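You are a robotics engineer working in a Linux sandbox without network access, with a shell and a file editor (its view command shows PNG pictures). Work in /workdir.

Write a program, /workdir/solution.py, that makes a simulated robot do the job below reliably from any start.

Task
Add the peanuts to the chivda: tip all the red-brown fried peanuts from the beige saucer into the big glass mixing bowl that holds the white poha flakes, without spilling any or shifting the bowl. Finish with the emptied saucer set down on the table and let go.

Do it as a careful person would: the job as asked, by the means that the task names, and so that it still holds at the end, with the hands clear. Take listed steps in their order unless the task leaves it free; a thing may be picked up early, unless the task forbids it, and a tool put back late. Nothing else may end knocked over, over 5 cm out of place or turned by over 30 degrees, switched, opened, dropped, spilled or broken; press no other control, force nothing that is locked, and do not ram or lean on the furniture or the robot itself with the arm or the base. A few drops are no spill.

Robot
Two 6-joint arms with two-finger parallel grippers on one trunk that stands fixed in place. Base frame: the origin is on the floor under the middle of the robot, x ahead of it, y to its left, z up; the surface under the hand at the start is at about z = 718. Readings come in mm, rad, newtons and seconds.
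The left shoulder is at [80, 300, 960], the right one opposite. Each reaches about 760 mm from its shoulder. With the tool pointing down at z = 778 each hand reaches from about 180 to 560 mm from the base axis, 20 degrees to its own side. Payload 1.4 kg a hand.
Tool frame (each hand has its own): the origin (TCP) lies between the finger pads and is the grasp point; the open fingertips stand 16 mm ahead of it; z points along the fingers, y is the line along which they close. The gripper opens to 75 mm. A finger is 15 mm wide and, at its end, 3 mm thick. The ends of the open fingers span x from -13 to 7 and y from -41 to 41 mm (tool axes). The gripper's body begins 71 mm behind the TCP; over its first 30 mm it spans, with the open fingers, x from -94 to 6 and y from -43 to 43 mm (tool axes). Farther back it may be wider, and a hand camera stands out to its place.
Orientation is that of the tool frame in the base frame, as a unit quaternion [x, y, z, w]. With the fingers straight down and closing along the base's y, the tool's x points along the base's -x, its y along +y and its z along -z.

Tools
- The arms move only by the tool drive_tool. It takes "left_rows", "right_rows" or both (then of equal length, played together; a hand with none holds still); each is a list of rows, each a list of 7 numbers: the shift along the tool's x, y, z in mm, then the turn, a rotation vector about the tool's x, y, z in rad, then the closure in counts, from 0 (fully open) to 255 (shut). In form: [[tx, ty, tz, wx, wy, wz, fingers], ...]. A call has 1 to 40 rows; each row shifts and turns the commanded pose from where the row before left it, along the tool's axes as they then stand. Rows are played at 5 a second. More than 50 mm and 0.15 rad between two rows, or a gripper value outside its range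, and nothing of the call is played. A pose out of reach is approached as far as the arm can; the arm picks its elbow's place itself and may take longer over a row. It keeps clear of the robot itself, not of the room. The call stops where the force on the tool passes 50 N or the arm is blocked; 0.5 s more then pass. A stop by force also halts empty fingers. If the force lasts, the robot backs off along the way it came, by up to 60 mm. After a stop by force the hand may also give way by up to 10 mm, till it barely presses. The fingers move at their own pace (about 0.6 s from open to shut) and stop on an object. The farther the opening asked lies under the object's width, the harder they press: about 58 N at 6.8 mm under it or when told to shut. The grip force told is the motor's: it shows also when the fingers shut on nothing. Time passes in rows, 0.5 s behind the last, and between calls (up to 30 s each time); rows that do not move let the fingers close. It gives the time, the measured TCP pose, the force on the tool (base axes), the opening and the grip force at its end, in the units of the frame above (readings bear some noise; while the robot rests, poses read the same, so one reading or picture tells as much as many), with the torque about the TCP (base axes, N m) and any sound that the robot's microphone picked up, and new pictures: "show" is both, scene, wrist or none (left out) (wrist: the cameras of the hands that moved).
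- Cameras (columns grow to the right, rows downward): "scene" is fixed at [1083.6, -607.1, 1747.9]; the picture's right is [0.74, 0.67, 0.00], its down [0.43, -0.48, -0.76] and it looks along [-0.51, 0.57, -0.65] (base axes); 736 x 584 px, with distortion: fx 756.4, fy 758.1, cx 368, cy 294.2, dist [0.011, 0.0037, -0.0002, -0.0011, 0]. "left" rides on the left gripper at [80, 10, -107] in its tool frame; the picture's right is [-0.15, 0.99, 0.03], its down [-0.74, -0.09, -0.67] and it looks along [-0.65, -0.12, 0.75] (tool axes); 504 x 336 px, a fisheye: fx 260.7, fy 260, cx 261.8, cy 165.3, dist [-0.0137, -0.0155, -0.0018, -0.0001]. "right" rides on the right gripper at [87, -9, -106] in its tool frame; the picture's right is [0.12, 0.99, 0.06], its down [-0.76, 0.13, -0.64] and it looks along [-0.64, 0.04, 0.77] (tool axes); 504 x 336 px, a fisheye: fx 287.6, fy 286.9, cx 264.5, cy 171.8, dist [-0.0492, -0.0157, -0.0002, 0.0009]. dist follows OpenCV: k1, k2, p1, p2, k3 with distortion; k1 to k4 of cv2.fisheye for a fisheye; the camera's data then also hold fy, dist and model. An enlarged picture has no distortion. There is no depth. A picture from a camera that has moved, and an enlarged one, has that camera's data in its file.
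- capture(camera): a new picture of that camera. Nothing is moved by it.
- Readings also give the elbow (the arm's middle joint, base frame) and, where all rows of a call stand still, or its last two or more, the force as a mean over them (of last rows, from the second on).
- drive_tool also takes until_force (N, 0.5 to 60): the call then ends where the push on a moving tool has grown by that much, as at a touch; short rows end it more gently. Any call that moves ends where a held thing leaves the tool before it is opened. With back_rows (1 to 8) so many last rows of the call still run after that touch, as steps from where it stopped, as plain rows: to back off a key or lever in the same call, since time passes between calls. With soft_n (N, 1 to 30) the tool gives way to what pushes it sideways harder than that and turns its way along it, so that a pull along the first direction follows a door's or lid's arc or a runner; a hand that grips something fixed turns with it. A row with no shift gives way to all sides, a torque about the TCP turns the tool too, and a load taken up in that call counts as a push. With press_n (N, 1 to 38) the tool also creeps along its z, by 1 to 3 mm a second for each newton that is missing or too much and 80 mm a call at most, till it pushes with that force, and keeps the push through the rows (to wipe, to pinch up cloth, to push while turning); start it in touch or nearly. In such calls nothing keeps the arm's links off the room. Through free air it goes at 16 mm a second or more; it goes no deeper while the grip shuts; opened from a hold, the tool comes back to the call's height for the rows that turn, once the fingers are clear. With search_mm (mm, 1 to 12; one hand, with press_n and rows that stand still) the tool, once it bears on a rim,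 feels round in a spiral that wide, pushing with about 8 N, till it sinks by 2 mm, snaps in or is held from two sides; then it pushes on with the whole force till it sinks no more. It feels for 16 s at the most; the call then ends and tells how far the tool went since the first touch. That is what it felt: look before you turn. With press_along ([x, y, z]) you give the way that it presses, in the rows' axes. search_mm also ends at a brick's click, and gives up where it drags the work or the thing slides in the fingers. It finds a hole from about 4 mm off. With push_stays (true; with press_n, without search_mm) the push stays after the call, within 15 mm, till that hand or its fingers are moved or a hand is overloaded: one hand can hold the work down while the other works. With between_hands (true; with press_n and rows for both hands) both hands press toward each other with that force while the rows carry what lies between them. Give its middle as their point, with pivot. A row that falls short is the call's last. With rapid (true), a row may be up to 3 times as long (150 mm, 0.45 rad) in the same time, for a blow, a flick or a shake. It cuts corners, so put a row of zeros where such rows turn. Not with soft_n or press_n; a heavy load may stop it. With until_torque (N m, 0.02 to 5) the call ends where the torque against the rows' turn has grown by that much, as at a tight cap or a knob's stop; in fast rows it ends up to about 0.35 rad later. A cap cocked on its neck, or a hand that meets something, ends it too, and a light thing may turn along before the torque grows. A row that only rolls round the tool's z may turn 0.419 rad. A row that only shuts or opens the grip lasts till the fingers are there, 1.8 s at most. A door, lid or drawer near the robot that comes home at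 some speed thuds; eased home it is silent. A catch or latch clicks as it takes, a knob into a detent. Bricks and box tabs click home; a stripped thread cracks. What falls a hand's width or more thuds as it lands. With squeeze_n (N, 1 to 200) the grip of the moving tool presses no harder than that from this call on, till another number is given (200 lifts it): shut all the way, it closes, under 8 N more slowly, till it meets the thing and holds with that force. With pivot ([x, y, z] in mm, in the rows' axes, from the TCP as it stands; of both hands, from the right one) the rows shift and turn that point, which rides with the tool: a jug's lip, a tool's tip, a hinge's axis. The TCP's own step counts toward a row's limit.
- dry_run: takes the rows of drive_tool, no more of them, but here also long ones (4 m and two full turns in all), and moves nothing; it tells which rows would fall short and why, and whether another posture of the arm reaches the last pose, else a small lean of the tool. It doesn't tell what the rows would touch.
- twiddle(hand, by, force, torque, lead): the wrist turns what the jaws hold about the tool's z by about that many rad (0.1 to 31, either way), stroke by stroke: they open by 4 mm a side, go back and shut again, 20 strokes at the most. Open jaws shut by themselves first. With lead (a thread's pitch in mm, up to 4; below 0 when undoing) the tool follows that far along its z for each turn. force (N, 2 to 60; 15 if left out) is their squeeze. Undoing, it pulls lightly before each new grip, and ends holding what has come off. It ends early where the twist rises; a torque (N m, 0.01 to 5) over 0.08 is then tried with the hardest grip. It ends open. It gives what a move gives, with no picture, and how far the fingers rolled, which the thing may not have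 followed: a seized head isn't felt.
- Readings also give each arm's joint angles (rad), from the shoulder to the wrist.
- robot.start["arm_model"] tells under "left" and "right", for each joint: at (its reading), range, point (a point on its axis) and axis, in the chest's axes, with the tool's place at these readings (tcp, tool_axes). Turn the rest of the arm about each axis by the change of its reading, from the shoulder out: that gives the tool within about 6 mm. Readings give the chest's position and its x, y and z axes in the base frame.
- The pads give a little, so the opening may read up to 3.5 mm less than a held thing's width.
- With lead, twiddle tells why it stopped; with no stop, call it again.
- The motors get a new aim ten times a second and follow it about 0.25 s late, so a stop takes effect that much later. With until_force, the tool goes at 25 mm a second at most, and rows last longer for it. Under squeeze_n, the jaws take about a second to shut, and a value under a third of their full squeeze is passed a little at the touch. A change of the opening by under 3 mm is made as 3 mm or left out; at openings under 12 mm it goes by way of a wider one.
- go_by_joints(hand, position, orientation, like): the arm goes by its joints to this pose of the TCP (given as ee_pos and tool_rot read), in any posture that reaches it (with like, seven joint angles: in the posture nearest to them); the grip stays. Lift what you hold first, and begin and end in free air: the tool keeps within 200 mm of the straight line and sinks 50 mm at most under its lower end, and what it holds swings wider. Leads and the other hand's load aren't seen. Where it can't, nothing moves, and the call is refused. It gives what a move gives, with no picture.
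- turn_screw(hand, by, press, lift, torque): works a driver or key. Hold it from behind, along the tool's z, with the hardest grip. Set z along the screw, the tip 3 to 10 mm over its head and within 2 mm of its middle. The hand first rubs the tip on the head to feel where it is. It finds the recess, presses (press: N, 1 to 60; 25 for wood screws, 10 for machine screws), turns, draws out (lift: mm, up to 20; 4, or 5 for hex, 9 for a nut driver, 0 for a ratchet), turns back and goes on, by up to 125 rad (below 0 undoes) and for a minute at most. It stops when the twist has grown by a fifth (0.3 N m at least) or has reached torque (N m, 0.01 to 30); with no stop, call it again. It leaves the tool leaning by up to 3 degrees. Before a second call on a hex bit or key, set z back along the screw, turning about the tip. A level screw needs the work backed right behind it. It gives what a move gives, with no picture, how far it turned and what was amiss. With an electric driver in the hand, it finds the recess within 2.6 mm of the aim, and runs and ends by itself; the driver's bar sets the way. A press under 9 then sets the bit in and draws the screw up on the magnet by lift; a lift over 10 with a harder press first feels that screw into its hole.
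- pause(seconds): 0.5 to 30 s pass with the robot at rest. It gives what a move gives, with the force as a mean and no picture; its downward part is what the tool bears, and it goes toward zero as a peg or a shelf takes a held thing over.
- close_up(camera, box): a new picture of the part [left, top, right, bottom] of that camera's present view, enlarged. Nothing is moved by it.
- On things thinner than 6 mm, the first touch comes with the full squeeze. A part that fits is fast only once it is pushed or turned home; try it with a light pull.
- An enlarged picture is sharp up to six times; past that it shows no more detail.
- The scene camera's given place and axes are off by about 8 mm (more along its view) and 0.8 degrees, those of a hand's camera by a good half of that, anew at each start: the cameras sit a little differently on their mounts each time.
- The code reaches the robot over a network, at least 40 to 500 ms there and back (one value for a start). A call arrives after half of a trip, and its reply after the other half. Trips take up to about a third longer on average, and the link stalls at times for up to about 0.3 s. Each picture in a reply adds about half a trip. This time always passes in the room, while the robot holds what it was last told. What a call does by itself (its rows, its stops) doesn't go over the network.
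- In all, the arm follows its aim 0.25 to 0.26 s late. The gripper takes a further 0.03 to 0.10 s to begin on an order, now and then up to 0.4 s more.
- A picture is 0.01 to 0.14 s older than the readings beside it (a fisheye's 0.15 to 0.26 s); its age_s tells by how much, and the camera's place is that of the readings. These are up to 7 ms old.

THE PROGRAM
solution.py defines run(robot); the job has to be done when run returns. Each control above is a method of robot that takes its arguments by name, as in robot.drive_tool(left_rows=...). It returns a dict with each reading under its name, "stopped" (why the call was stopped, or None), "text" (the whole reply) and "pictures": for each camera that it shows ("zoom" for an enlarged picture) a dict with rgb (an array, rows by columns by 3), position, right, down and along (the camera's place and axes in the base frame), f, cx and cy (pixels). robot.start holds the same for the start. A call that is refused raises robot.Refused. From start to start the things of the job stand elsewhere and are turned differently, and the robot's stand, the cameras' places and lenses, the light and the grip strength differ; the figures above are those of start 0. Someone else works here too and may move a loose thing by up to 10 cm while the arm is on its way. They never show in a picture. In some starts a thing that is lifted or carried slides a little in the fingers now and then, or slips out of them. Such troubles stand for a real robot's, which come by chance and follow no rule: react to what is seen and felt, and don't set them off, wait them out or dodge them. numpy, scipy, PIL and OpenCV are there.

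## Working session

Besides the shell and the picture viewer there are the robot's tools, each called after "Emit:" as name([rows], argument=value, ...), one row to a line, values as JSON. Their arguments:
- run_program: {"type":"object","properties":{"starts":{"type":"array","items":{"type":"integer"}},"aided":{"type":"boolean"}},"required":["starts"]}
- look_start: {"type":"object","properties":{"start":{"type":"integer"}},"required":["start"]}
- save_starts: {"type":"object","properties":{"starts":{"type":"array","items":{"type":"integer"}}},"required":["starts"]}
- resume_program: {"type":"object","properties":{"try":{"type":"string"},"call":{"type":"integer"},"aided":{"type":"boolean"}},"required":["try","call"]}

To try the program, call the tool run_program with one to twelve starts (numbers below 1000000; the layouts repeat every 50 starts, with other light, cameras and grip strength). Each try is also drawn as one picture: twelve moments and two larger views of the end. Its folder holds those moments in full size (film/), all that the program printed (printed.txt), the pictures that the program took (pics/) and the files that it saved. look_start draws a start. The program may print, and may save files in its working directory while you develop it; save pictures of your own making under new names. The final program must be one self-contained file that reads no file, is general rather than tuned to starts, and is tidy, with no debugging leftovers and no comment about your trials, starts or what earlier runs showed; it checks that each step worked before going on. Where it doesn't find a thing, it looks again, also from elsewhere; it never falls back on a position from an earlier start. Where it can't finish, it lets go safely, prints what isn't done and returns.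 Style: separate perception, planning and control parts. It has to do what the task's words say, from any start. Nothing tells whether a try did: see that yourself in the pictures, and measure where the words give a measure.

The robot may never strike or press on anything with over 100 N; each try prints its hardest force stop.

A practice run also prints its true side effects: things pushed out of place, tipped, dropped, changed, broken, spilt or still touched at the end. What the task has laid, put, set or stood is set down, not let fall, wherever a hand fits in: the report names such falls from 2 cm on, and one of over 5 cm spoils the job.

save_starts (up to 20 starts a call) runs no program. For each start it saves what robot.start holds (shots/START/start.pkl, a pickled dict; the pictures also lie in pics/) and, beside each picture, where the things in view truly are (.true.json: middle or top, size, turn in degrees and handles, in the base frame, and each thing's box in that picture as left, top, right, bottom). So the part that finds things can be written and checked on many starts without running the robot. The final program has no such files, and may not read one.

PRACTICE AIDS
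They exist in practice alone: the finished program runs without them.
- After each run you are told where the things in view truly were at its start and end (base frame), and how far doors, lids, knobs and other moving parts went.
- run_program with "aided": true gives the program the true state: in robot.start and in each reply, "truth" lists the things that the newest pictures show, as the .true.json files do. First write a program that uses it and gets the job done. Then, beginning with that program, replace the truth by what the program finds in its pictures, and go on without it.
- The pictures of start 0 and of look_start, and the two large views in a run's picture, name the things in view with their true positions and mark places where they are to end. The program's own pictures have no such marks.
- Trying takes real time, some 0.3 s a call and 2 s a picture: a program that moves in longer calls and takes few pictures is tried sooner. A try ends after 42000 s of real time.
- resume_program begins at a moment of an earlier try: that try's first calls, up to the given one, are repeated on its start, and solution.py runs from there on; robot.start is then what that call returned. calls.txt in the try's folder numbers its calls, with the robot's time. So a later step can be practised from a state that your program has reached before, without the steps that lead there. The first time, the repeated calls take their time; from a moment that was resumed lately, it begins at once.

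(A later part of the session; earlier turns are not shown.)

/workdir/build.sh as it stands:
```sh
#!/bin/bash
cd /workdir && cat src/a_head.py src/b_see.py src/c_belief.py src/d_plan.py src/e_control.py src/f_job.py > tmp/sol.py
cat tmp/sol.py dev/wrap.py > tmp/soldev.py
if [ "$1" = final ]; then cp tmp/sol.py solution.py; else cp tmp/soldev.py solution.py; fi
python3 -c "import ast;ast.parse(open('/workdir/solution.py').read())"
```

```bash
cd /workdir && cat src/d_plan.py src/e_control.py; cat tmp/tilts2.py tmp/tilts.py tmp/ends.py
```

```text
# ======================================================================================
# Planning
# ======================================================================================

WALL = 45 * DEG     # slope of the saucer's wall
WALL_LENGTH = 0.45  # from its edge to its foot, in radii
LEEWAY = 23.5       # how far short of that foot the TCP stays, so that the outer finger clears the table
SHALLOW = 8.0       # how far back from the grip the fingers can shut without catching a peanut
PAD = 6.0           # how far the middle of the pads lies beside the TCP, away from the camera
INSET = 2.2         # how far the middle of the wall lies inside the traced edge
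NEAR = 38.0         # how far back from the grip the fingers are lined up with the wall
LIFT = 20.0         # how high over its place the saucer is held to be looked at
HOVER = (63.0, 35.0)                                # how far back and up from the grip the approach begins
CAMERA = np.array([83.0, 0.0, -106.0])              # about where a hand's camera sits, in the tool frame
FREE_SIGHT = unit(np.array([-0.47, 0.0, 0.88]))     # and where it looks past the fingers

# The tipping motion: tilt of the saucer, height of its lip over the bowl's rim, how far the lip stays
# short of the bowl's middle along the pouring direction, and how much it matters that it is there.
TILTS = np.arange(0, 150, 10) * DEG
LIP_HEIGHT = np.interp(TILTS / DEG, [0, 20, 40, 60, 90, 120, 140], [64, 42, 24, 12, 6, 12, 24])
LIP_BACK = np.interp(TILTS / DEG, [0, 20, 40, 60, 140], [-30, -10, 10, 16, 2])
LIP_WEIGHT = np.interp(TILTS / DEG, [0, 20, 50], [0.02, 0.1, 1.0])

# To the fingers the wall is a ring of flats: their number, the opening (mm) on the middle of one,
# and how much wider that is toward the corner, where the squeeze bears on a wedge.
FLATS, FLAT_OPENING = 16, 3.85
WEDGE = np.array([0, 1.5, 3, 5, 7.5, 11.25]) * DEG, [0, 0.1, 0.5, 1.2, 1.55, 1.7]

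Hold = namedtuple("Hold", "side centre rot")           # the saucer's pose in the tool frame
Pour = namedtuple("Pour", "cost directions shorts lips")
Grip = namedtuple("Grip", "cost heading")


def usual_hold(side, radius):
    """The saucer pinched by its wall, with the camera to the left (side 1) or right (side -1).

    The saucer's frame lies in the middle of its rim, with x away from the fingers and z up.
    """
    z = np.array([np.cos(WALL), 0, -np.sin(WALL)])
    x = np.array([0.0, side, 0])
    rot = np.array([x, np.cross(z, x), z])
    return Hold(side, rot @ [radius, 0, 0] - [PAD, side * INSET, WALL_LENGTH * radius - LEEWAY], rot)


def tool_pose(hold, centre, rot):
    """The tool pose that puts a held saucer at this centre and rotation."""
    tool = rot @ hold.rot.T
    return centre - tool @ hold.centre, tool


def backed_off(pose, back, rise=0.0):
    return pose[0] - back * pose[1][..., 2] + rise * UP, pose[1]


def bowl_gap(points, bowl):
    """Distance of points from the bowl's wall and from the board under it."""
    flat = np.stack([norm((points - bowl.centre)[..., :2]) - bowl.radius, points[..., 2] - bowl.centre[2]], -1)
    wall = segment_gap(flat, np.zeros(2), np.array([-0.2, -0.8]) * bowl.radius)
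    return np.minimum(wall - BEAD * bowl.radius, flat[..., 1] + bowl.radius)


def shortfall(value, wanted, scale):
    return (np.maximum(wanted - value, 0) / scale) ** 2


def strain(chain, q):
    """Cost of postures near the joints' limits or near a stretched elbow."""
    return shortfall(chain.margin(q), 0.18, 0.04) + shortfall(q[..., 2] - chain.KINK, 0.5, 0.25)


def fit_joints(chain, poses, point=np.zeros(3)):
    """Joints for tool poses. Where these lie past a joint's limit, a point of the tool frame keeps its place best."""
    def errors(q, position, rot):
        reached, turned = chain.pose(q)
        return np.r_[reached - position + (turned - rot) @ point, 80 * rotvec_of(turned @ rot.T)]

    bounds = chain.low + 0.03, chain.high - 0.03
    exact = chain.solve(poses)
    q = np.clip(exact, *bounds)
    for i in np.ndindex(q.shape[:-1]):
        if np.any(q[i] != exact[i]):
            q[i] = least_squares(errors, q[i], bounds=bounds, args=(poses[0][i], poses[1][i]), ftol=1e-4).x
    return q


def pour_poses(side, radius, bowl, stage, direction, short, lip):
    """Saucer poses (centre, rotation) at stages of the tipping, which may lie between those of TILTS.

    It pours along direction, displaced by short, over the point of its rim that is lip away from the fingers.
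    """
    tilt, height, back = (np.interp(stage, np.arange(len(TILTS)), table) for table in (TILTS, LIP_HEIGHT, LIP_BACK))
    tipped = about(2, direction) @ about(1, tilt)
    aim = bowl.centre + short + height[..., None] * UP - back[..., None] * heading(direction)
    return aim - radius * tipped[..., 0], tipped @ about(2, side * (lip - np.pi))


def cheapest_path(costs, axes):
    """Cheapest run through a grid of costs for each stage, where a step costs its squared length on the axes."""
    totals = [costs[0]]
    for cost in costs[1:]:
        total = totals[-1]
        for i, axis in enumerate(axes):
            total = np.moveaxis((np.moveaxis(total, i, -1)[..., None, :] + (axis[:, None] - axis) ** 2).min(-1), -1, i)
        totals.append(total + cost)
    path, steps = [], 0
    for total in totals[::-1]:
        path.insert(0, np.unravel_index(np.argmin(total + steps), total.shape))
        steps = sum((grid - grid[path[0]]) ** 2 for grid in np.meshgrid(*axes, indexing="ij"))
    return totals[-1].min(), np.array(path)


def plan_pour(chain, hold, radius, bowl):
    """The best way to tip the saucer sideways over the bowl, with the hand clear of it and on its near side."""
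    outward = bearing(bowl.centre - chain.base)
    directions = outward + hold.side * np.arange(48, 180, 8) * DEG
    shorts = np.array([0.0, 8, 16, 24, 33, 44, 56, 70, 90])
    lips = np.arange(76, 175, 8) * DEG
    stage, direction, short, lip = np.ix_(np.arange(len(TILTS)), directions, shorts, lips)
    centre, rot = pour_poses(hold.side, radius, bowl, stage, direction, -short[..., None] * heading(outward), lip)
    tool = tool_pose(hold, centre, rot)
    balls = placed(tool, HAND_BALLS[:, :3])
    hand_gap = (bowl_gap(balls, bowl) - HAND_BALLS[:, 3]).min(-1)
    saucer_gap = bowl_gap(placed((centre, rot[..., :1, :, :]), saucer_shell(radius)), bowl).min(-1)
    sideways = abs((balls - bowl.centre) @ heading(outward + np.pi / 2)).max(-1)
    costs = (strain(chain, chain.solve(tool)) + shortfall(hand_gap, 30, 6) + shortfall(saucer_gap, 18, 4)
             + LIP_WEIGHT[stage] * (short / 14) ** 2 + shortfall(-sideways, -110, 35)
             + shortfall(lip, 100 * DEG, 40 * DEG))
    cost, path = cheapest_path(costs, [directions / (22 * DEG), shorts / 28, lips / (22 * DEG)])
    return Pour(cost, directions[path[:, 0]], -shorts[path[:, 1], None] * heading(outward), lips[path[:, 2]])


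def pour_path(pour, hold, radius, bowl, stages):
    """Tool poses at the given stages of a planned pour."""
    def at(values):
        return np.interp(stages, np.arange(len(TILTS)), gaussian_filter1d(values, 0.6, mode="nearest"))

    short = np.stack([at(column) for column in pour.shorts.T], -1)
    return tool_pose(hold, *pour_poses(hold.side, radius, bowl, stages, at(pour.directions), short, at(pour.lips)))


def trunk_gap(chain, q):
    """Distance of the hand from its own upper arm and from the beam that carries the arms."""
    balls = placed(chain.pose(q), HAND_BALLS[:, :3])
    beam = norm(np.maximum(abs(balls - [30, 0, chain.base[2] - 110]) - [100, abs(chain.base[1]) + 100, 45], 0))
    links = chain.links(q)
    own = segment_gap(balls, links[..., :1, :] - 40 * UP, links[..., 1:2, :]) - 45
    return (np.minimum(beam, own) - HAND_BALLS[:, 3]).min(-1)


def headroom(chain, q, table, bowl):
    """How far the hand is above the low things on the table, the bowl and the tall things behind that."""
    balls = placed(chain.pose(q), HAND_BALLS[:, :3])
    offset = balls - bowl.centre
    tops = table + 40 + ramp(norm(offset[..., :2]), bowl.radius + 110, bowl.radius + 50) * (bowl.centre[2] - table - 30)
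    tops = np.maximum(tops, table + 230 * ramp(offset @ heading(bearing(bowl.centre - chain.base)), -110, -30))
    return (balls[..., 2] - HAND_BALLS[:, 3] - tops).min(-1)


def grip_costs(chain, hold, saucer, headings):
    """How ill it suits the arm to pinch the saucer's wall from each of these headings."""
    swing = hold.side * wrap(headings - bearing(saucer.centre - chain.base))
    grip = tool_pose(hold, saucer.centre, about(2, headings))
    costs = ((swing - 15 * DEG) / (40 * DEG)) ** 2
    for back, rise in ((0, 0), (NEAR, 0), HOVER, (0, 80)):
        q = chain.solve(backed_off(grip, back, rise))
        costs = costs + strain(chain, q) + shortfall(trunk_gap(chain, q), 50, 10)
    return costs


def plan_grip(chain, hold, saucer):
    """The best heading from which to pinch the saucer's wall."""
    headings = bearing(saucer.centre - chain.base) + hold.side * np.arange(-40, 135, 5) * DEG
    costs = grip_costs(chain, hold, saucer, headings)
    return Grip(costs.min(), headings[costs.argmin()])


def choose_flat(chain, hold, saucer, flat):
    """The heading of this flat of the wall, or of one next to it where that suits the arm much better."""
    steps = np.array([0, -1, 1])
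    headings = flat + steps * 2 * np.pi / FLATS
    return headings[np.argmin(grip_costs(chain, hold, saucer, headings) + 1.5 * abs(steps))]


def plan_seat(angles, openings):
    """From the openings felt at angles round the rim: how far round from the last the pads would lie flat (0: there)."""
    def wedge(offset):
        return np.interp(abs(wrap(offset * FLATS)) / FLATS, *WEDGE)

    steps = np.linspace(-np.pi, np.pi, 60, endpoint=False) / FLATS
    step, bias, slop, angle = np.ix_(steps, np.linspace(-0.9, 0.9, 19), np.linspace(-1.5, 1.5, 7) * DEG, angles - angles[-1])
    excess = wedge(angle + slop - step)
    fits = np.exp(-0.5 * ((FLAT_OPENING + bias + excess - openings) / 0.18) ** 2) + 0.01
    odds = fits[..., -1:] * fits[..., :-1].mean(2, keepdims=True).prod(3, keepdims=True) * np.exp(-0.5 * (bias / 0.3) ** 2)
    best = steps[np.argmin(np.minimum(wedge(steps[:, None] - steps), 0.8) @ odds.sum((1, 2, 3)))]
    there = np.sum(odds * excess[..., -1:]) < 0.3 * odds.sum() or abs(best) < DEG
    return 0.0 if there else best


def plan_look(chain, target, table, bowl, roll=0.0):
    """Joints at which the hand's camera looks down at a point, past the fingers."""
    lean, distance = (a.ravel() for a in np.meshgrid(np.arange(110, 215, 5) * DEG, np.arange(230, 500, 20)))
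    rot = about(2, bearing(target - chain.base)) @ about(1, lean) @ about(2, roll)
    sight = rot @ FREE_SIGHT
    q = chain.solve((target - rot @ CAMERA - distance[:, None] * sight, rot))
    cost = (strain(chain, q) + shortfall(trunk_gap(chain, q), 70, 10) + shortfall(headroom(chain, q, table, bowl), 65, 8)
            + ((distance - 250) / 100) ** 2 + shortfall(-sight[:, 2], 0.9, 0.15))
    return q[cost.argmin()]


def plan_travel(chain, start, end, table, bowl):
    """A joint path for the empty hand, arched as far as needed to clear what stands on the table."""
    t = np.linspace(0, 1, 30)[:, None]
    position, rot = chain.pose(start + t * (end - start))
    arches = np.array([0.0, 25, 50, 80, 120])
    paths = chain.solve((position + arches[:, None, None] * np.sin(np.pi * t) * UP, rot))
    paths = np.clip(paths, chain.low, chain.high)
    costs = shortfall(headroom(chain, paths, table, bowl), 45, 15) + shortfall(trunk_gap(chain, paths), 50, 10)
    return paths[np.argmin(costs.sum(1) + arches / 10)]


def rest_posture(yaw):
    """Folded up, with the hand high and pointing down."""
    return np.array([yaw, -0.1, 1.45, 1.3, 0.0, 0.0])


def plan_parking(chain, targets, other_base, camera):
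    """A rest posture that leaves the other arm its way to the targets and the fixed camera its view."""
    yaws = np.arange(-20, 85, 10) * DEG
    q = np.array([rest_posture(chain.outward * yaw) for yaw in yaws])
    points = np.concatenate([chain.links(q)[:, 1:], placed(chain.pose(q), HAND_BALLS[[0, -1], :3])], 1)
    cost = (yaws / (60 * DEG)) ** 2
    for target in targets:
        cost += shortfall(segment_gap(points[..., :2], other_base[:2], target[:2]).min(1), 300, 25)
        cost += shortfall(segment_gap(points, camera, target).min(1), 170, 60)
    return q[cost.argmin()]


def plan_carry(chain, hold, start, end):
    """Tool poses that take the level saucer between two poses, moving sideways only at the greater height."""
    t = np.linspace(0, 1, 40)
    first, last = start[0] - chain.base, end[0] - chain.base
    rising = last[2] > first[2]
    upward = np.sin(np.pi / 2 * ramp(t, 0, 0.5)) if rising else 1 - np.sin(np.pi / 2 * ramp(t, 1, 0.5))
    onward = (1 - np.cos(np.pi * (ramp(t, 0.1, 1) if rising else ramp(t, 0, 0.9)))) / 2
    reach = norm(first[:2]) + onward * (norm(last[:2]) - norm(first[:2]))
    centre = reach[:, None] * heading(bearing(first) + onward * wrap(bearing(last) - bearing(first)))
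    centre[:, 2] = first[2] + upward * (last[2] - first[2])
    return tool_pose(hold, chain.base + centre, turn(onward[:, None] * rotvec_of(end[1] @ start[1].T)) @ start[1])


def choose_hand(chains, saucer, bowl):
    """(cost, hand, side) of the best way to do the job with any of these arms."""
    options = []
    for hand, chain in chains.items():
        for side in (1, -1):
            hold = usual_hold(side, saucer.radius)
            cost = plan_grip(chain, hold, saucer).cost + plan_pour(chain, hold, saucer.radius, bowl).cost
            options.append((cost, hand, side))
    return min(options)


# ======================================================================================
# Control
# ======================================================================================

FULL_OPENING = 75.0
ROWS_A_SECOND, ROWS_A_CALL, ROW_SHIFT, ROW_TURN = 5, 40, 48.0, 0.145

Pace = namedtuple("Pace", "speed spin")     # mm/s and rad/s at the most
BRISK, STEADY, SLOW = Pace(200.0, 0.68), Pace(110.0, 0.4), Pace(35.0, 0.2)


class Setback(Exception):
    """A step did not work; the message says what was seen or felt."""


class Arm:
    """Plays joint paths on one arm. It aims ahead by the lag that friction and a load cause, and learns that lag."""

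    FRICTION = np.array([0.18, 0.48, 0.33, 0.4, 0.35, 0.25]) * DEG
    STIFFNESS = np.array([80.0, 80, 80, 14, 14, 14])     # N m/rad

    def __init__(self, robot, hand):
        self.robot, self.hand, self.chain = robot, hand, Chain(hand, robot.start)
        self.joints, self.opening = self.state(robot.start)
        self.aim, self.sense, self.asked_opening = self.joints, np.zeros(6), FULL_OPENING
        self.load, self.load_point = 0.0, np.zeros(3)
        # What is learnt: each joint's lag beyond the usual friction, and the weight (N) of a full load.
        self.model = np.r_[np.zeros(6), 2.4]
        self.cov = np.diag(np.r_[[0.3 * DEG] * 6, 0.6] ** 2)

    def state(self, reply):
        return self.chain.joints(reply[self.hand + "_joint angles"]), reply[self.hand + "_opening"]

    def lag_terms(self, q):
        sag = self.load * self.chain.levers(q, self.load_point) / self.STIFFNESS
        return np.column_stack([np.eye(6), -sag])

    def lag(self, q):
        return self.sense * self.FRICTION + self.lag_terms(q) @ self.model

    def learn(self):
        news = self.aim - self.joints - self.lag(self.joints)
        self.cov += np.diag(np.r_[[0.1 * DEG] * 6, 0.12 * self.load] ** 2)
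        self.model, self.cov = kalman(self.model, self.cov, self.lag_terms(self.joints), news, 0.2 * DEG)

    def rows_to(self, aim, opening):
        """Rows that take the commanded pose on to these joints."""
        start, end = self.chain.pose(self.aim), self.chain.pose(aim)
        shift, twist = (end[0] - start[0]) @ start[1], rotvec_of(start[1].T @ end[1])
        count = int(max(norm(shift) / ROW_SHIFT, norm(twist) / ROW_TURN)) + 1
        self.aim, self.asked_opening = aim, opening
        closure = 255 * (1 - opening / FULL_OPENING)
        return [np.r_[shift @ turn(i * twist / count) / count, twist / count, closure].tolist() for i in range(count)]

    def play(self, rows, **options):
        for first in range(0, len(rows), ROWS_A_CALL):
            reply = self.robot.drive_tool(**{self.hand + "_rows": rows[first:first + ROWS_A_CALL]}, **options)
            self.joints, self.opening = self.state(reply)
            if reply["stopped"]:
                self.aim, self.sense = self.joints, np.zeros(6)
                self.cov[:6, :6] += np.eye(6) * DEG ** 2
                raise Setback(f"the {self.hand} arm was stopped: {reply['stopped']}")

    def follow(self, path, pace, load=None, free=True):
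        """Eases along a joint path from where the arm is, while its share of the load changes to the given one."""
        path = path + np.linspace(1, 0, len(path))[:, None] * (self.joints - path[0])
        position, rot = self.chain.pose(path)
        turns = np.maximum(norm(rotvec_of(rot[1:] @ np.swapaxes(rot[:-1], 1, 2))), abs(np.diff(path, axis=0)).max(1) / 1.5)
        times = np.r_[0, np.cumsum(np.maximum(norm(np.diff(position, axis=0)) / pace.speed, turns / pace.spin) + 1e-6)]
        load_from, load_to = self.load, self.load if load is None else load
        count = 3 + int(ROWS_A_SECOND * np.pi / 2 * max(times[-1], abs(load_to - load_from)))
        rows, last = [], self.joints
        for share in (1 - np.cos(np.pi * np.arange(1, count + 1) / count)) / 2:
            q = np.array([np.interp(share * times[-1], times, column) for column in path.T])
            self.sense = np.clip(self.sense + (q - last) / (0.06 * DEG), -1, 1)
            self.load, last = load_from + share * (load_to - load_from), q
            rows += self.rows_to(np.clip(q + self.lag(q), self.chain.low, self.chain.high), self.asked_opening)
        self.play(rows + self.rows_to(self.aim, self.asked_opening))
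        if free:
            self.learn()

    def grip(self, opening, **options):
        self.play(2 * self.rows_to(self.aim, opening), **options)

    def wait(self, seconds):
        self.joints, self.opening = self.state(self.robot.pause(seconds=seconds))


# upturned saucer after the last pour, and the saucer on the table at the end
import glob,cv2,numpy as np,sys
t=[]
for r in sys.argv[2:]:
  for d in sorted(glob.glob(f'/workdir/runs/{r}_*')):
    calls=open(d+'/calls.txt').readlines();N=[i for i,l in enumerate(calls) if 'pause' in l]
    if not N: continue
    allp=[f for f in sorted(glob.glob(d+'/pics/*.png')) if '/000_' not in f];k=sum('capture' in l for l in calls[:N[-1]])
    g=lambda f:(255*(cv2.imread(f)/255)**.7).astype(np.uint8)
    t.append(cv2.putText(np.hstack([g(allp[k])[0:270,90:420],g(allp[-1])[0:270,160:360]]),d.split('/')[-1].replace('start',''),(2,14),0,.5,(0,0,255)))
t+=[t[0]*0]*(-len(t)%3)
cv2.imwrite(f'/workdir/tmp/{sys.argv[1]}.png',np.vstack([np.hstack(t[i:i+3]) for i in range(0,len(t),3)]))
# montage of the last picture before each try's last pause (tipped), and the one after it (level)
import glob,cv2,numpy as np,sys
t=[]
for r in sys.argv[2:]:
  for d in sorted(glob.glob(f'/workdir/runs/{r}_*')):
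    calls=open(d+'/calls.txt').readlines();N=[i for i,l in enumerate(calls) if 'pause' in l]
    if not N: continue
    p=[f for f in sorted(glob.glob(d+'/pics/*.png')) if '/000_' not in f and 'scene' not in f]
    allp=[f for f in sorted(glob.glob(d+'/pics/*.png')) if '/000_' not in f];k=sum('capture' in l for l in calls[:N[-1]+2])
    g=lambda f:(255*(cv2.imread(f)/255)**.7).astype(np.uint8)
    t.append(cv2.putText(np.hstack([g(f)[60:240,170:340] for f in (allp[k-1],allp[min(k+1,len(allp)-1)])]),d.split('/')[-1].replace('start',''),(2,14),0,.5,(0,0,255)))
t+=[t[0]*0]*(-len(t)%5)
cv2.imwrite(f'/workdir/tmp/{sys.argv[1]}.png',np.vstack([np.hstack(t[i:i+5]) for i in range(0,len(t),5)]))
import glob,cv2,numpy as np,sys
t=[];u=[]
for d in sorted(glob.glob(f'/workdir/runs/{sys.argv[1]}_*')):
    F=sorted(glob.glob(d+'/film/*.png')+glob.glob(d+'/film/*.jpg'));im=cv2.imread(F[11])
    t.append(cv2.putText(cv2.resize(im,(500,397),interpolation=cv2.INTER_AREA),d[-3:],(2,14),0,.5,(0,255,255)))
    calls=open(d+'/calls.txt').readlines();n=max(i for i,l in enumerate(calls) if 'pause' in l)
    p=[f for f in sorted(glob.glob(d+'/pics/*.png')) if '/000_' not in f]
    im=cv2.imread(p[sum('capture' in l for l in calls[:n])])
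    u.append(cv2.putText(cv2.resize(im,(500,333)),d[-3:],(2,14),0,.5,(0,255,255)))
for k,a in enumerate((t,u)):
    a+=[a[0]*0]*(-len(a)%4)
    cv2.imwrite(f'/workdir/tmp/m{k}.png',np.vstack([np.hstack(a[i:i+4]) for i in range(0,len(a),4)]))
```

```bash
cd /workdir && ./build.sh final && cp -r src src_106 && python3 -m pyflakes solution.py 2>/dev/null; grep -n "truth\|open(\|imwrite\|pickle" solution.py; wc -l solution.py
cat > tmp/tilts3.py <<'E'
# fingertip crops at the steep stages of every pour, and the saucer on the table at the end
import glob,cv2,numpy as np,sys
t=[]
g=lambda f:(255*(cv2.imread(f)/255)**.7).astype(np.uint8)
for r in sys.argv[2:]:
  for d in sorted(glob.glob(f'/workdir/runs/{r}_*')):
    calls=open(d+'/calls.txt').readlines();N=[i for i,l in enumerate(calls) if 'pause' in l]
    allp=[f for f in sorted(glob.glob(d+'/pics/*.png')) if '/000_' not in f]
    for j,n in enumerate(N):
      k=sum('capture' in l for l in calls[:n])
      a=[cv2.resize(g(f)[50:250,165:355],(228,240)) for f in (allp[k-2],allp[k-1])]+[cv2.resize(g(allp[-1])[0:280,130:390],(223,240))]
      t.append(cv2.putText(np.hstack(a),d.split('/')[-1].replace('start','')+f' p{j}',(2,14),0,.5,(0,0,255)))
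t+=[t[0]*0]*(-len(t)%3)
cv2.imwrite(f'/workdir/tmp/{sys.argv[1]}.png',np.vstack([np.hstack(t[i:i+3]) for i in range(0,len(t),3)]))
E
```

```text
1420 solution.py
```

Emit:
run_program(starts=[372,373,374,375,376,377,378,379,380,381,382,383])

```text
start 372: the program ran to its end; ended at 146 s after 65 calls; force stops 0; side effects: none; picture: runs/106_start372/film.png
truly, at the start (base frame, mm): saucer of fried peanuts middle [348.0, -149.0, 760.0], turned 66.0 degrees; glass mixing bowl middle [687.0, 138.0, 810.0], turned 6.0 degrees; saucer of chana dal middle [528.0, 440.0, 757.0], turned -121.0 degrees; teaspoon middle [632.0, -327.0, 753.0], turned 4.0 degrees; spoon middle [621.0, -249.0, 755.0], turned 2.0 degrees; napkin middle [630.0, -449.0, 748.0], its own corners [[530.0, -359.0, 747.0], [530.0, -365.0, 748.0], [537.0, -362.0, 749.0], [540.0, -360.0, 750.0]], 26% lying open; round wooden board middle [683.0, 169.0, 758.0], turned -87.0 degrees; steel snack bowl middle [501.0, 599.0, 767.0], turned -91.0 degrees; flowered plate middle [653.0, -91.0, 757.0], turned -59.0 degrees; openwork place mat middle [703.0, 173.0, 747.0], turned -87.0 degrees; salt cup middle [754.0, -289.0, 757.0], turned -47.0 degrees; steel snack bowl middle [673.0, 554.0, 767.0], turned -94.0 degrees; artificial fir tree middle [790.0, 325.0, 827.0], turned -87.0 degrees; chilli cup middle [790.0, -195.0, 757.0], turned -80.0 degrees; kitchen scale tare button middle [512.0, 700.0, 764.0], slid to -0.0 (shut 0.0, open 2.0)
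truly, at the end (base frame, mm): saucer of fried peanuts middle [344.0, -144.0, 760.0], turned 59.0 degrees; glass mixing bowl middle [687.0, 138.0, 810.0], turned 6.0 degrees
truly, parts that move: kitchen scale tare button slides from 0 (shut) to 2 (open) mm: -0 at the start, -0 to -0 on the way, -0 at the end
Setback: the left arm was stopped: stopped in row 7 (left hand): the held thing left the tool; the commanded pose is now the measured one
Done: the saucer was tipped out over the bowl and stands empty on the table.

start 373: the program ran to its end; ended at 173 s after 86 calls; force stops 0; side effects: none; picture: runs/106_start373/film.png
truly, at the start (base frame, mm): saucer of fried peanuts middle [332.0, -46.0, 840.0], turned 147.0 degrees; glass mixing bowl middle [688.0, 68.0, 897.0], turned 97.0 degrees; saucer of chana dal middle [583.0, 417.0, 837.0], turned -55.0 degrees; teaspoon middle [554.0, -448.0, 833.0], turned -1.0 degrees; spoon middle [605.0, -386.0, 834.0], turned 2.0 degrees; flowered plate middle [631.0, -187.0, 838.0], turned -64.0 degrees; steel snack bowl middle [505.0, 544.0, 848.0], turned -79.0 degrees; napkin middle [575.0, -579.0, 827.0], its own corners [[473.0, -470.0, 826.0], [472.0, -477.0, 827.0], [480.0, -475.0, 828.0], [484.0, -472.0, 830.0]], 26% lying open; salt cup middle [735.0, -333.0, 837.0], turned -90.0 degrees; round wooden board middle [687.0, 97.0, 839.0], turned -92.0 degrees; kitchen scale tare button middle [569.0, 628.0, 845.0], slid to -0.0 (shut 0.0, open 2.0); steel snack bowl middle [696.0, 522.0, 848.0], turned -94.0 degrees; openwork place mat middle [710.0, 99.0, 826.0], turned -92.0 degrees; chilli cup middle [793.0, -273.0, 837.0], turned -109.0 degrees; artificial spider plant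 middle [796.0, -125.0, 927.0], turned -92.0 degrees; artificial fir tree middle [818.0, 259.0, 917.0], turned -92.0 degrees
truly, at the end (base frame, mm): saucer of fried peanuts middle [341.0, -45.0, 840.0], turned 158.0 degrees; glass mixing bowl middle [688.0, 68.0, 897.0], turned 97.0 degrees; steel snack bowl middle [505.0, 544.0, 848.0], turned -79.0 degrees; teaspoon middle [554.0, -448.0, 833.0], turned -1.0 degrees; saucer of chana dal middle [583.0, 417.0, 837.0], turned -55.0 degrees; spoon middle [605.0, -386.0, 834.0], turned 2.0 degrees; napkin middle [575.0, -579.0, 827.0], its own corners [[473.0, -470.0, 826.0], [472.0, -477.0, 827.0], [480.0, -475.0, 828.0], [484.0, -472.0, 830.0]], 26% lying open; flowered plate middle [631.0, -187.0, 838.0], turned -64.0 degrees
truly, parts that move: kitchen scale tare button slides from 0 (shut) to 2 (open) mm: -0 at the start, -0 to -0 on the way, -0 at the end
Done: the saucer was tipped out over the bowl and stands empty on the table.

start 374: the program ran to its end; ended at 129 s after 63 calls; force stops 0; side effects: none; picture: runs/106_start374/film.png
truly, at the start (base frame, mm): saucer of fried peanuts middle [407.0, -9.0, 829.0], turned 50.0 degrees; glass mixing bowl middle [704.0, 92.0, 885.0], turned 5.0 degrees; saucer of chana dal middle [539.0, 401.0, 826.0], turned -137.0 degrees; teaspoon middle [564.0, -436.0, 821.0], turned 1.0 degrees; spoon middle [609.0, -351.0, 822.0], turned -34.0 degrees; flowered plate middle [648.0, -190.0, 826.0], turned -62.0 degrees; steel snack bowl middle [510.0, 576.0, 836.0], turned -106.0 degrees; napkin middle [600.0, -591.0, 816.0], its own corners [[493.0, -482.0, 814.0], [493.0, -489.0, 816.0], [501.0, -487.0, 817.0], [505.0,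 -484.0, 818.0]], 26% lying open; round wooden board middle [700.0, 100.0, 827.0], turned -90.0 degrees; steel snack bowl middle [691.0, 542.0, 836.0], turned -63.0 degrees; openwork place mat middle [723.0, 102.0, 815.0], turned -90.0 degrees; salt cup middle [777.0, -404.0, 826.0], turned -56.0 degrees; chilli cup middle [797.0, -256.0, 826.0], turned -83.0 degrees; turmeric cup middle [744.0, -511.0, 826.0], turned -141.0 degrees; artificial fir tree middle [830.0, 268.0, 901.0], turned -90.0 degrees; artificial spider plant middle [815.0, -124.0, 915.0], turned -90.0 degrees
truly, at the end (base frame, mm): saucer of fried peanuts middle [408.0, -9.0, 829.0], turned 51.0 degrees; glass mixing bowl middle [704.0, 92.0, 885.0], turned 5.0 degrees; saucer of chana dal middle [539.0, 401.0, 826.0], turned -137.0 degrees; teaspoon middle [564.0, -436.0, 821.0], turned 1.0 degrees; spoon middle [609.0, -351.0, 822.0], turned -34.0 degrees; steel snack bowl middle [510.0, 576.0, 836.0], turned -106.0 degrees; flowered plate middle [648.0, -190.0, 826.0], turned -62.0 degrees
Done: the saucer was tipped out over the bowl and stands empty on the table.

start 375: the program ran to its end; ended at 129 s after 63 calls; force stops 0; side effects: none; picture: runs/106_start375/film.png
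truly, at the start (base frame, mm): saucer of fried peanuts middle [338.0, 55.0, 766.0], turned 27.0 degrees; glass mixing bowl middle [663.0, 97.0, 818.0], turned -153.0 degrees; saucer of chana dal middle [534.0, 378.0, 763.0], turned -136.0 degrees; spoon middle [538.0, -327.0, 760.0], turned 3.0 degrees; teaspoon middle [577.0, -402.0, 759.0], turned -1.0 degrees; flowered plate middle [625.0, -155.0, 764.0], turned -63.0 degrees; steel snack bowl middle [534.0, 548.0, 772.0], turned -126.0 degrees; napkin middle [578.0, -522.0, 754.0], its own corners [[481.0, -422.0, 753.0], [480.0, -428.0, 754.0], [488.0, -426.0, 755.0], [491.0, -424.0, 756.0]], 26% lying open; round wooden board middle [674.0, 110.0, 764.0], turned -91.0 degrees; salt cup middle [740.0, -330.0, 763.0], turned -67.0 degrees; chilli cup middle [745.0, -237.0, 763.0], turned -98.0 degrees; openwork place mat middle [695.0, 113.0, 753.0], turned -91.0 degrees; turmeric cup middle [723.0, -468.0, 763.0], turned -41.0 degrees; steel snack bowl middle [665.0, 564.0, 772.0], turned -89.0 degrees; kitchen scale tare button middle [526.0, 658.0, 771.0], slid to -0.0 (shut 0.0, open 2.0); artificial fir tree middle [794.0, 264.0, 831.0], turned -91.0 degrees
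truly, at the end (base frame, mm): saucer of fried peanuts middle [339.0, 53.0, 766.0], turned 33.0 degrees; glass mixing bowl middle [663.0, 97.0, 818.0], turned -153.0 degrees; saucer of chana dal middle [534.0, 378.0, 763.0], turned -136.0 degrees; spoon middle [538.0, -327.0, 760.0], turned 3.0 degrees; steel snack bowl middle [534.0, 548.0, 772.0], turned -126.0 degrees; teaspoon middle [577.0, -402.0, 759.0], turned -1.0 degrees
truly, parts that move: kitchen scale tare button slides from 0 (shut) to 2 (open) mm: -0 at the start, -0 to -0 on the way, -0 at the end
Done: the saucer was tipped out over the bowl and stands empty on the table.

start 376: the program ran to its end; ended at 164 s after 89 calls; force stops 0; side effects: none; picture: runs/106_start376/film.png
truly, at the start (base frame, mm): saucer of fried peanuts middle [391.0, -52.0, 828.0], turned 135.0 degrees; glass mixing bowl middle [757.0, 130.0, 884.0], turned -22.0 degrees; saucer of chana dal middle [563.0, 430.0, 825.0], turned -109.0 degrees; spoon middle [641.0, -329.0, 823.0], turned 41.0 degrees; teaspoon middle [681.0, -405.0, 821.0], turned 13.0 degrees; steel snack bowl middle [556.0, 603.0, 835.0], turned -121.0 degrees; flowered plate middle [711.0, -141.0, 825.0], turned -56.0 degrees; round wooden board middle [727.0, 146.0, 827.0], turned -84.0 degrees; openwork place mat middle [749.0, 152.0, 814.0], turned -84.0 degrees; napkin middle [710.0, -535.0, 815.0], its own corners [[594.0, -442.0, 814.0], [595.0, -449.0, 815.0], [602.0, -446.0, 816.0], [605.0, -443.0, 817.0]], 26% lying open; steel snack bowl middle [676.0, 571.0, 835.0], turned -64.0 degrees; kitchen scale tare button middle [499.0, 705.0, 833.0], slid to -0.0 (shut 0.0, open 2.0); artificial fir tree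 middle [834.0, 324.0, 899.0], turned -84.0 degrees
truly, at the end (base frame, mm): saucer of fried peanuts middle [392.0, -51.0, 828.0], turned 127.0 degrees; glass mixing bowl middle [757.0, 130.0, 884.0], turned -22.0 degrees; saucer of chana dal middle [563.0, 430.0, 825.0], turned -109.0 degrees; spoon middle [641.0, -329.0, 823.0], turned 41.0 degrees
truly, parts that move: kitchen scale tare button slides from 0 (shut) to 2 (open) mm: -0 at the start, -0 to -0 on the way, -0 at the end
Done: the saucer was tipped out over the bowl and stands empty on the table.

start 377: the program ran to its end; ended at 154 s after 85 calls; force stops 0; side effects: none; picture: runs/106_start377/film.png
truly, at the start (base frame, mm): saucer of fried peanuts middle [382.0, 29.0, 825.0], turned -165.0 degrees; glass mixing bowl middle [779.0, 48.0, 880.0], turned -2.0 degrees; spoon middle [618.0, -333.0, 820.0], turned -22.0 degrees; teaspoon middle [588.0, -454.0, 818.0], turned -9.0 degrees; flowered plate middle [669.0, -205.0, 823.0], turned -68.0 degrees; steel snack bowl middle [625.0, 529.0, 833.0], turned -120.0 degrees; saucer of chana dal middle [720.0, 387.0, 822.0], turned -141.0 degrees; napkin middle [584.0, -586.0, 812.0], its own corners [[491.0, -471.0, 811.0], [491.0, -477.0, 812.0], [498.0, -476.0, 813.0], [502.0, -474.0, 815.0]], 26% lying open; salt cup middle [741.0, -427.0, 822.0], turned -116.0 degrees; kitchen scale tare button middle [639.0, 641.0, 830.0], slid to -0.0 (shut 0.0, open 2.0); round wooden board middle [747.0, 69.0, 824.0], turned -96.0 degrees; chilli cup middle [837.0, -350.0, 822.0], turned -84.0 degrees; artificial spider plant middle [837.0, -157.0, 914.0], turned -96.0 degrees
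truly, at the end (base frame, mm): saucer of fried peanuts middle [381.0, 27.0, 825.0], turned -168.0 degrees; glass mixing bowl middle [779.0, 48.0, 880.0], turned -2.0 degrees; spoon middle [618.0, -333.0, 820.0], turned -22.0 degrees; teaspoon middle [588.0, -454.0, 818.0], turned -9.0 degrees; flowered plate middle [669.0, -205.0, 823.0], turned -68.0 degrees; steel snack bowl middle [625.0, 529.0, 833.0], turned -120.0 degrees
truly, parts that move: kitchen scale tare button slides from 0 (shut) to 2 (open) mm: -0 at the start, -0 to -0 on the way, -0 at the end
Done: the saucer was tipped out over the bowl and stands empty on the table.

start 378: the program ran to its end; ended at 168 s after 88 calls; force stops 0; side effects: none; picture: runs/106_start378/film.png
truly, at the start (base frame, mm): saucer of fried peanuts middle [363.0, -40.0, 862.0], turned 126.0 degrees; glass mixing bowl middle [793.0, 160.0, 920.0], turned 19.0 degrees; teaspoon middle [638.0, -368.0, 856.0], turned -15.0 degrees; saucer of chana dal middle [665.0, 488.0, 859.0], turned -77.0 degrees; spoon middle [702.0, -296.0, 857.0], turned 7.0 degrees; napkin middle [668.0, -515.0, 849.0], its own corners [[564.0, -404.0, 848.0], [563.0, -411.0, 849.0], [571.0, -409.0, 850.0], [575.0, -406.0, 852.0]], 26% lying open; flowered plate middle [727.0, -116.0, 860.0], turned -64.0 degrees; round wooden board middle [786.0, 173.0, 861.0], turned -92.0 degrees; steel snack bowl middle [654.0, 639.0, 871.0], turned -98.0 degrees; openwork place mat middle [809.0, 176.0, 848.0], turned -92.0 degrees
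truly, at the end (base frame, mm): saucer of fried peanuts middle [371.0, -37.0, 862.0], turned 121.0 degrees; glass mixing bowl middle [793.0, 160.0, 920.0], turned 19.0 degrees; teaspoon middle [638.0, -368.0, 856.0], turned -15.0 degrees; saucer of chana dal middle [665.0, 488.0, 859.0], turned -77.0 degrees; napkin middle [668.0, -515.0, 849.0], its own corners [[564.0, -404.0, 848.0], [563.0, -411.0, 849.0], [571.0, -409.0, 850.0], [575.0, -406.0, 852.0]], 26% lying open
Done: the saucer was tipped out over the bowl and stands empty on the table.

start 379: the program ran to its end; ended at 173 s after 79 calls; force stops 0; side effects: none; picture: runs/106_start379/film.png
truly, at the start (base frame, mm): saucer of fried peanuts middle [334.0, -132.0, 771.0], turned -130.0 degrees; glass mixing bowl middle [735.0, 18.0, 822.0], turned -168.0 degrees; spoon middle [527.0, -342.0, 765.0], turned 11.0 degrees; teaspoon middle [599.0, -405.0, 765.0], turned -13.0 degrees; saucer of chana dal middle [644.0, 347.0, 768.0], turned -101.0 degrees; flowered plate middle [650.0, -192.0, 769.0], turned -69.0 degrees; napkin middle [567.0, -540.0, 759.0], its own corners [[483.0, -434.0, 758.0], [482.0, -440.0, 759.0], [490.0, -439.0, 760.0], [493.0, -437.0, 761.0]], 26% lying open; steel snack bowl middle [612.0, 505.0, 778.0], turned -88.0 degrees; salt cup middle [738.0, -411.0, 768.0], turned -114.0 degrees; chilli cup middle [760.0, -312.0, 768.0], turned -60.0 degrees; turmeric cup middle [712.0, -488.0, 768.0], turned -67.0 degrees; kitchen scale tare button middle [639.0, 600.0, 775.0], slid to -0.0 (shut 0.0, open 2.0); steel snack bowl middle [761.0, 485.0, 778.0], turned -97.0 degrees; round wooden board middle [724.0, 58.0, 770.0], turned -97.0 degrees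; artificial spider plant middle [804.0, -150.0, 847.0], turned -97.0 degrees; openwork place mat middle [745.0, 58.0, 758.0], turned -97.0 degrees
truly, at the end (base frame, mm): saucer of fried peanuts middle [338.0, -125.0, 771.0], turned -134.0 degrees; glass mixing bowl middle [735.0, 18.0, 822.0], turned -168.0 degrees; napkin middle [567.0, -540.0, 759.0], its own corners [[483.0, -434.0, 758.0], [482.0, -440.0, 759.0], [490.0, -439.0, 760.0], [493.0, -437.0, 761.0]], 26% lying open
truly, parts that move: kitchen scale tare button slides from 0 (shut) to 2 (open) mm: -0 at the start, -0 to -0 on the way, -0 at the end
Done: the saucer was tipped out over the bowl and stands empty on the table.

start 380: the program ran to its end; ended at 136 s after 60 calls; force stops 0; side effects: none; picture: runs/106_start380/film.png
truly, at the start (base frame, mm): saucer of fried peanuts middle [347.0, -120.0, 729.0], turned -179.0 degrees; glass mixing bowl middle [673.0, 118.0, 779.0], turned -132.0 degrees; teaspoon middle [534.0, -369.0, 723.0], turned -14.0 degrees; saucer of chana dal middle [530.0, 403.0, 726.0], turned -58.0 degrees; spoon middle [570.0, -310.0, 724.0], turned 2.0 degrees; napkin middle [533.0, -500.0, 718.0], its own corners [[443.0, -399.0, 716.0], [442.0, -405.0, 718.0], [449.0, -403.0, 719.0], [453.0, -401.0, 720.0]], 26% lying open; flowered plate middle [594.0, -146.0, 727.0], turned -65.0 degrees; steel snack bowl middle [524.0, 554.0, 736.0], turned -116.0 degrees; salt cup middle [682.0, -370.0, 727.0], turned -118.0 degrees; turmeric cup middle [678.0, -455.0, 727.0], turned -52.0 degrees; round wooden board middle [652.0, 109.0, 728.0], turned -93.0 degrees; openwork place mat middle [672.0, 110.0, 717.0], turned -93.0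 degrees; steel snack bowl middle [679.0, 500.0, 736.0], turned -40.0 degrees; kitchen scale tare button middle [507.0, 652.0, 734.0], slid to -0.0 (shut 0.0, open 2.0); artificial fir tree middle [775.0, 252.0, 792.0], turned -93.0 degrees; artificial spider plant middle [745.0, -95.0, 809.0], turned -93.0 degrees
truly, at the end (base frame, mm): saucer of fried peanuts middle [341.0, -124.0, 729.0], turned -174.0 degrees; glass mixing bowl middle [673.0, 118.0, 779.0], turned -132.0 degrees; saucer of chana dal middle [530.0, 403.0, 726.0], turned -58.0 degrees
truly, parts that move: kitchen scale tare button slides from 0 (shut) to 2 (open) mm: -0 at the start, -0 to -0 on the way, -0 at the end
Done: the saucer was tipped out over the bowl and stands empty on the table.

start 381: the program ran to its end; ended at 183 s after 73 calls; force stops 0; side effects: none; picture: runs/106_start381/film.png
truly, at the start (base frame, mm): saucer of fried peanuts middle [312.0, -212.0, 743.0], turned -62.0 degrees; glass mixing bowl middle [665.0, 36.0, 793.0], turned -87.0 degrees; saucer of chana dal middle [519.0, 388.0, 740.0], turned -60.0 degrees; spoon middle [537.0, -347.0, 737.0], turned 16.0 degrees; teaspoon middle [553.0, -407.0, 736.0], turned -3.0 degrees; flowered plate middle [597.0, -184.0, 740.0], turned -61.0 degrees; steel snack bowl middle [517.0, 534.0, 749.0], turned -63.0 degrees; napkin middle [560.0, -545.0, 731.0], its own corners [[462.0, -450.0, 730.0], [461.0, -456.0, 731.0], [469.0, -454.0, 732.0], [472.0, -451.0, 733.0]], 26% lying open; salt cup middle [678.0, -398.0, 740.0], turned -52.0 degrees; steel snack bowl middle [648.0, 483.0, 749.0], turned -69.0 degrees; round wooden board middle [638.0, 78.0, 741.0], turned -89.0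 degrees; chilli cup middle [722.0, -253.0, 740.0], turned -47.0 degrees; kitchen scale tare button middle [465.0, 637.0, 747.0], slid to -0.0 (shut 0.0, open 2.0); artificial fir tree middle [753.0, 232.0, 811.0], turned -89.0 degrees; openwork place mat middle [659.0, 81.0, 730.0], turned -89.0 degrees; artificial spider plant middle [746.0, -121.0, 824.0], turned -89.0 degrees
truly, at the end (base frame, mm): saucer of fried peanuts middle [313.0, -204.0, 743.0], turned -62.0 degrees; glass mixing bowl middle [665.0, 36.0, 793.0], turned -87.0 degrees
truly, parts that move: kitchen scale tare button slides from 0 (shut) to 2 (open) mm: -0 at the start, -0 to -0 on the way, -0 at the end
Done: the saucer was tipped out over the bowl and stands empty on the table.

start 382: the program ran to its end; ended at 217 s after 124 calls; force stops 0; side effects: spilled 1 ml, and the words allow no drop; picture: runs/106_start382/film.png
truly, at the start (base frame, mm): saucer of fried peanuts middle [461.0, -287.0, 861.0], turned 148.0 degrees; glass mixing bowl middle [798.0, -175.0, 919.0], turned -77.0 degrees; steel snack bowl middle [637.0, 328.0, 869.0], turned -122.0 degrees; saucer of chana dal middle [689.0, 188.0, 858.0], turned -109.0 degrees; kitchen scale tare button middle [650.0, 498.0, 866.0], slid to -0.0 (shut 0.0, open 2.0); steel snack bowl middle [786.0, 324.0, 869.0], turned -91.0 degrees; kitchen scale middle [748.0, 547.0, 856.0], turned -96.0 degrees; flowered plate middle [711.0, -443.0, 859.0], turned -68.0 degrees; spoon middle [589.0, -588.0, 855.0], turned -23.0 degrees
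truly, at the end (base frame, mm): saucer of fried peanuts middle [482.0, -306.0, 861.0], turned 157.0 degrees; glass mixing bowl middle [798.0, -175.0, 919.0], turned -77.0 degrees; steel snack bowl middle [637.0, 328.0, 869.0], turned -122.0 degrees; saucer of chana dal middle [689.0, 188.0, 858.0], turned -109.0 degrees
truly, parts that move: kitchen scale tare button slides from 0 (shut) to 2 (open) mm: -0 at the start, -0 to -0 on the way, -0 at the end
Setback: the right arm was stopped: stopped in row 9 (right hand): the held thing left the tool; the commanded pose is now the measured one
Done: the saucer was tipped out over the bowl and stands empty on the table.
The saucer slipped out of the fingers on the way; peanuts may have been spilt.

start 383: the program ran to its end; ended at 168 s after 85 calls; force stops 0; side effects: none; picture: runs/106_start383/film.png
truly, at the start (base frame, mm): saucer of fried peanuts middle [392.0, 36.0, 858.0], turned 73.0 degrees; glass mixing bowl middle [804.0, 289.0, 915.0], turned -175.0 degrees; teaspoon middle [664.0, -218.0, 851.0], turned -4.0 degrees; napkin middle [703.0, -358.0, 845.0], its own corners [[595.0, -254.0, 844.0], [595.0, -261.0, 845.0], [603.0, -259.0, 846.0], [607.0, -256.0, 848.0]], 26% lying open; spoon middle [654.0, -122.0, 852.0], turned -6.0 degrees; round wooden board middle [786.0, 321.0, 857.0], turned -89.0 degrees; saucer of chana dal middle [649.0, 612.0, 855.0], turned -49.0 degrees; openwork place mat middle [808.0, 325.0, 844.0], turned -89.0 degrees; flowered plate middle [742.0, 35.0, 856.0], turned -61.0 degrees
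truly, at the end (base frame, mm): saucer of fried peanuts middle [385.0, 40.0, 858.0], turned 81.0 degrees; glass mixing bowl middle [804.0, 289.0, 915.0], turned -175.0 degrees; teaspoon middle [664.0, -218.0, 851.0], turned -4.0 degrees; napkin middle [703.0, -358.0, 845.0], its own corners [[595.0, -254.0, 844.0], [595.0, -261.0, 845.0], [603.0, -259.0, 846.0], [607.0, -256.0, 848.0]], 26% lying open
Done: the saucer was tipped out over the bowl and stands empty on the table.
```

```bash
cd /workdir && python3 tmp/tilts3.py m2 106; python3 tmp/ends.py 106; cut -c1-200 runs/106_start372/calls.txt | tail -40; echo; cut -c1-200 runs/106_start382/calls.txt | sed -n 25,70p
```

```text
26 43.9 s drive_tool
27 45.0 s drive_tool
28 45.1 s capture
29 48.2 s drive_tool
30 50.3 s drive_tool
31 50.4 s capture
32 53.1 s drive_tool
33 61.6 s drive_tool
34 61.8 s capture
35 64.5 s drive_tool
36 64.7 s capture
37 68.1 s drive_tool
38 68.2 s capture
39 70.9 s drive_tool
40 71.1 s capture
41 76.2 s drive_tool
42 76.3 s capture
43 80.6 s drive_tool
44 80.8 s capture
45 85.7 s drive_tool
46 85.8 s capture
47 90.5 s drive_tool
48 90.7 s capture
49 95.0 s drive_tool
50 95.2 s capture
51 101.1 s drive_tool
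52 103.2 s pause
53 111.9 s drive_tool
54 112.1 s capture
55 120.8 s drive_tool
56 120.9 s capture
57 123.6 s drive_tool
58 126.5 s drive_tool
59 127.8 s drive_tool
60 132.1 s drive_tool
61 134.2 s drive_tool
62 135.6 s drive_tool
63 139.9 s drive_tool
64 140.1 s capture
65 145.7 s drive_tool

25 41.0 s capture
26 42.5 s drive_tool
27 42.6 s capture
28 44.8 s drive_tool
29 45.8 s drive_tool
30 47.3 s drive_tool
31 47.4 s capture
32 49.5 s drive_tool
33 49.6 s capture
34 51.1 s drive_tool
35 51.1 s capture
36 53.3 s drive_tool
37 54.3 s drive_tool
38 55.3 s drive_tool
39 56.9 s drive_tool
40 58.5 s drive_tool
41 59.5 s drive_tool
42 59.6 s capture
43 62.5 s drive_tool
44 64.5 s drive_tool
45 64.7 s capture
46 67.8 s drive_tool
47 69.0 s drive_tool
48 73.2 s drive_tool
49 75.2 s drive_tool
50 76.6 s drive_tool
51 76.6 s capture
52 77.3 s capture
53 81.5 s drive_tool
54 81.5 s capture
55 84.6 s drive_tool
56 84.6 s capture
57 88.2 s drive_tool
58 92.8 s drive_tool
59 94.6 s drive_tool
60 94.7 s capture
61 98.9 s drive_tool
62 99.0 s capture
63 101.9 s drive_tool
64 102.0 s capture
65 103.7 s drive_tool
66 103.8 s capture
67 106.1 s drive_tool
68 107.1 s drive_tool
69 108.3 s drive_tool
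70 108.3 s capture
```

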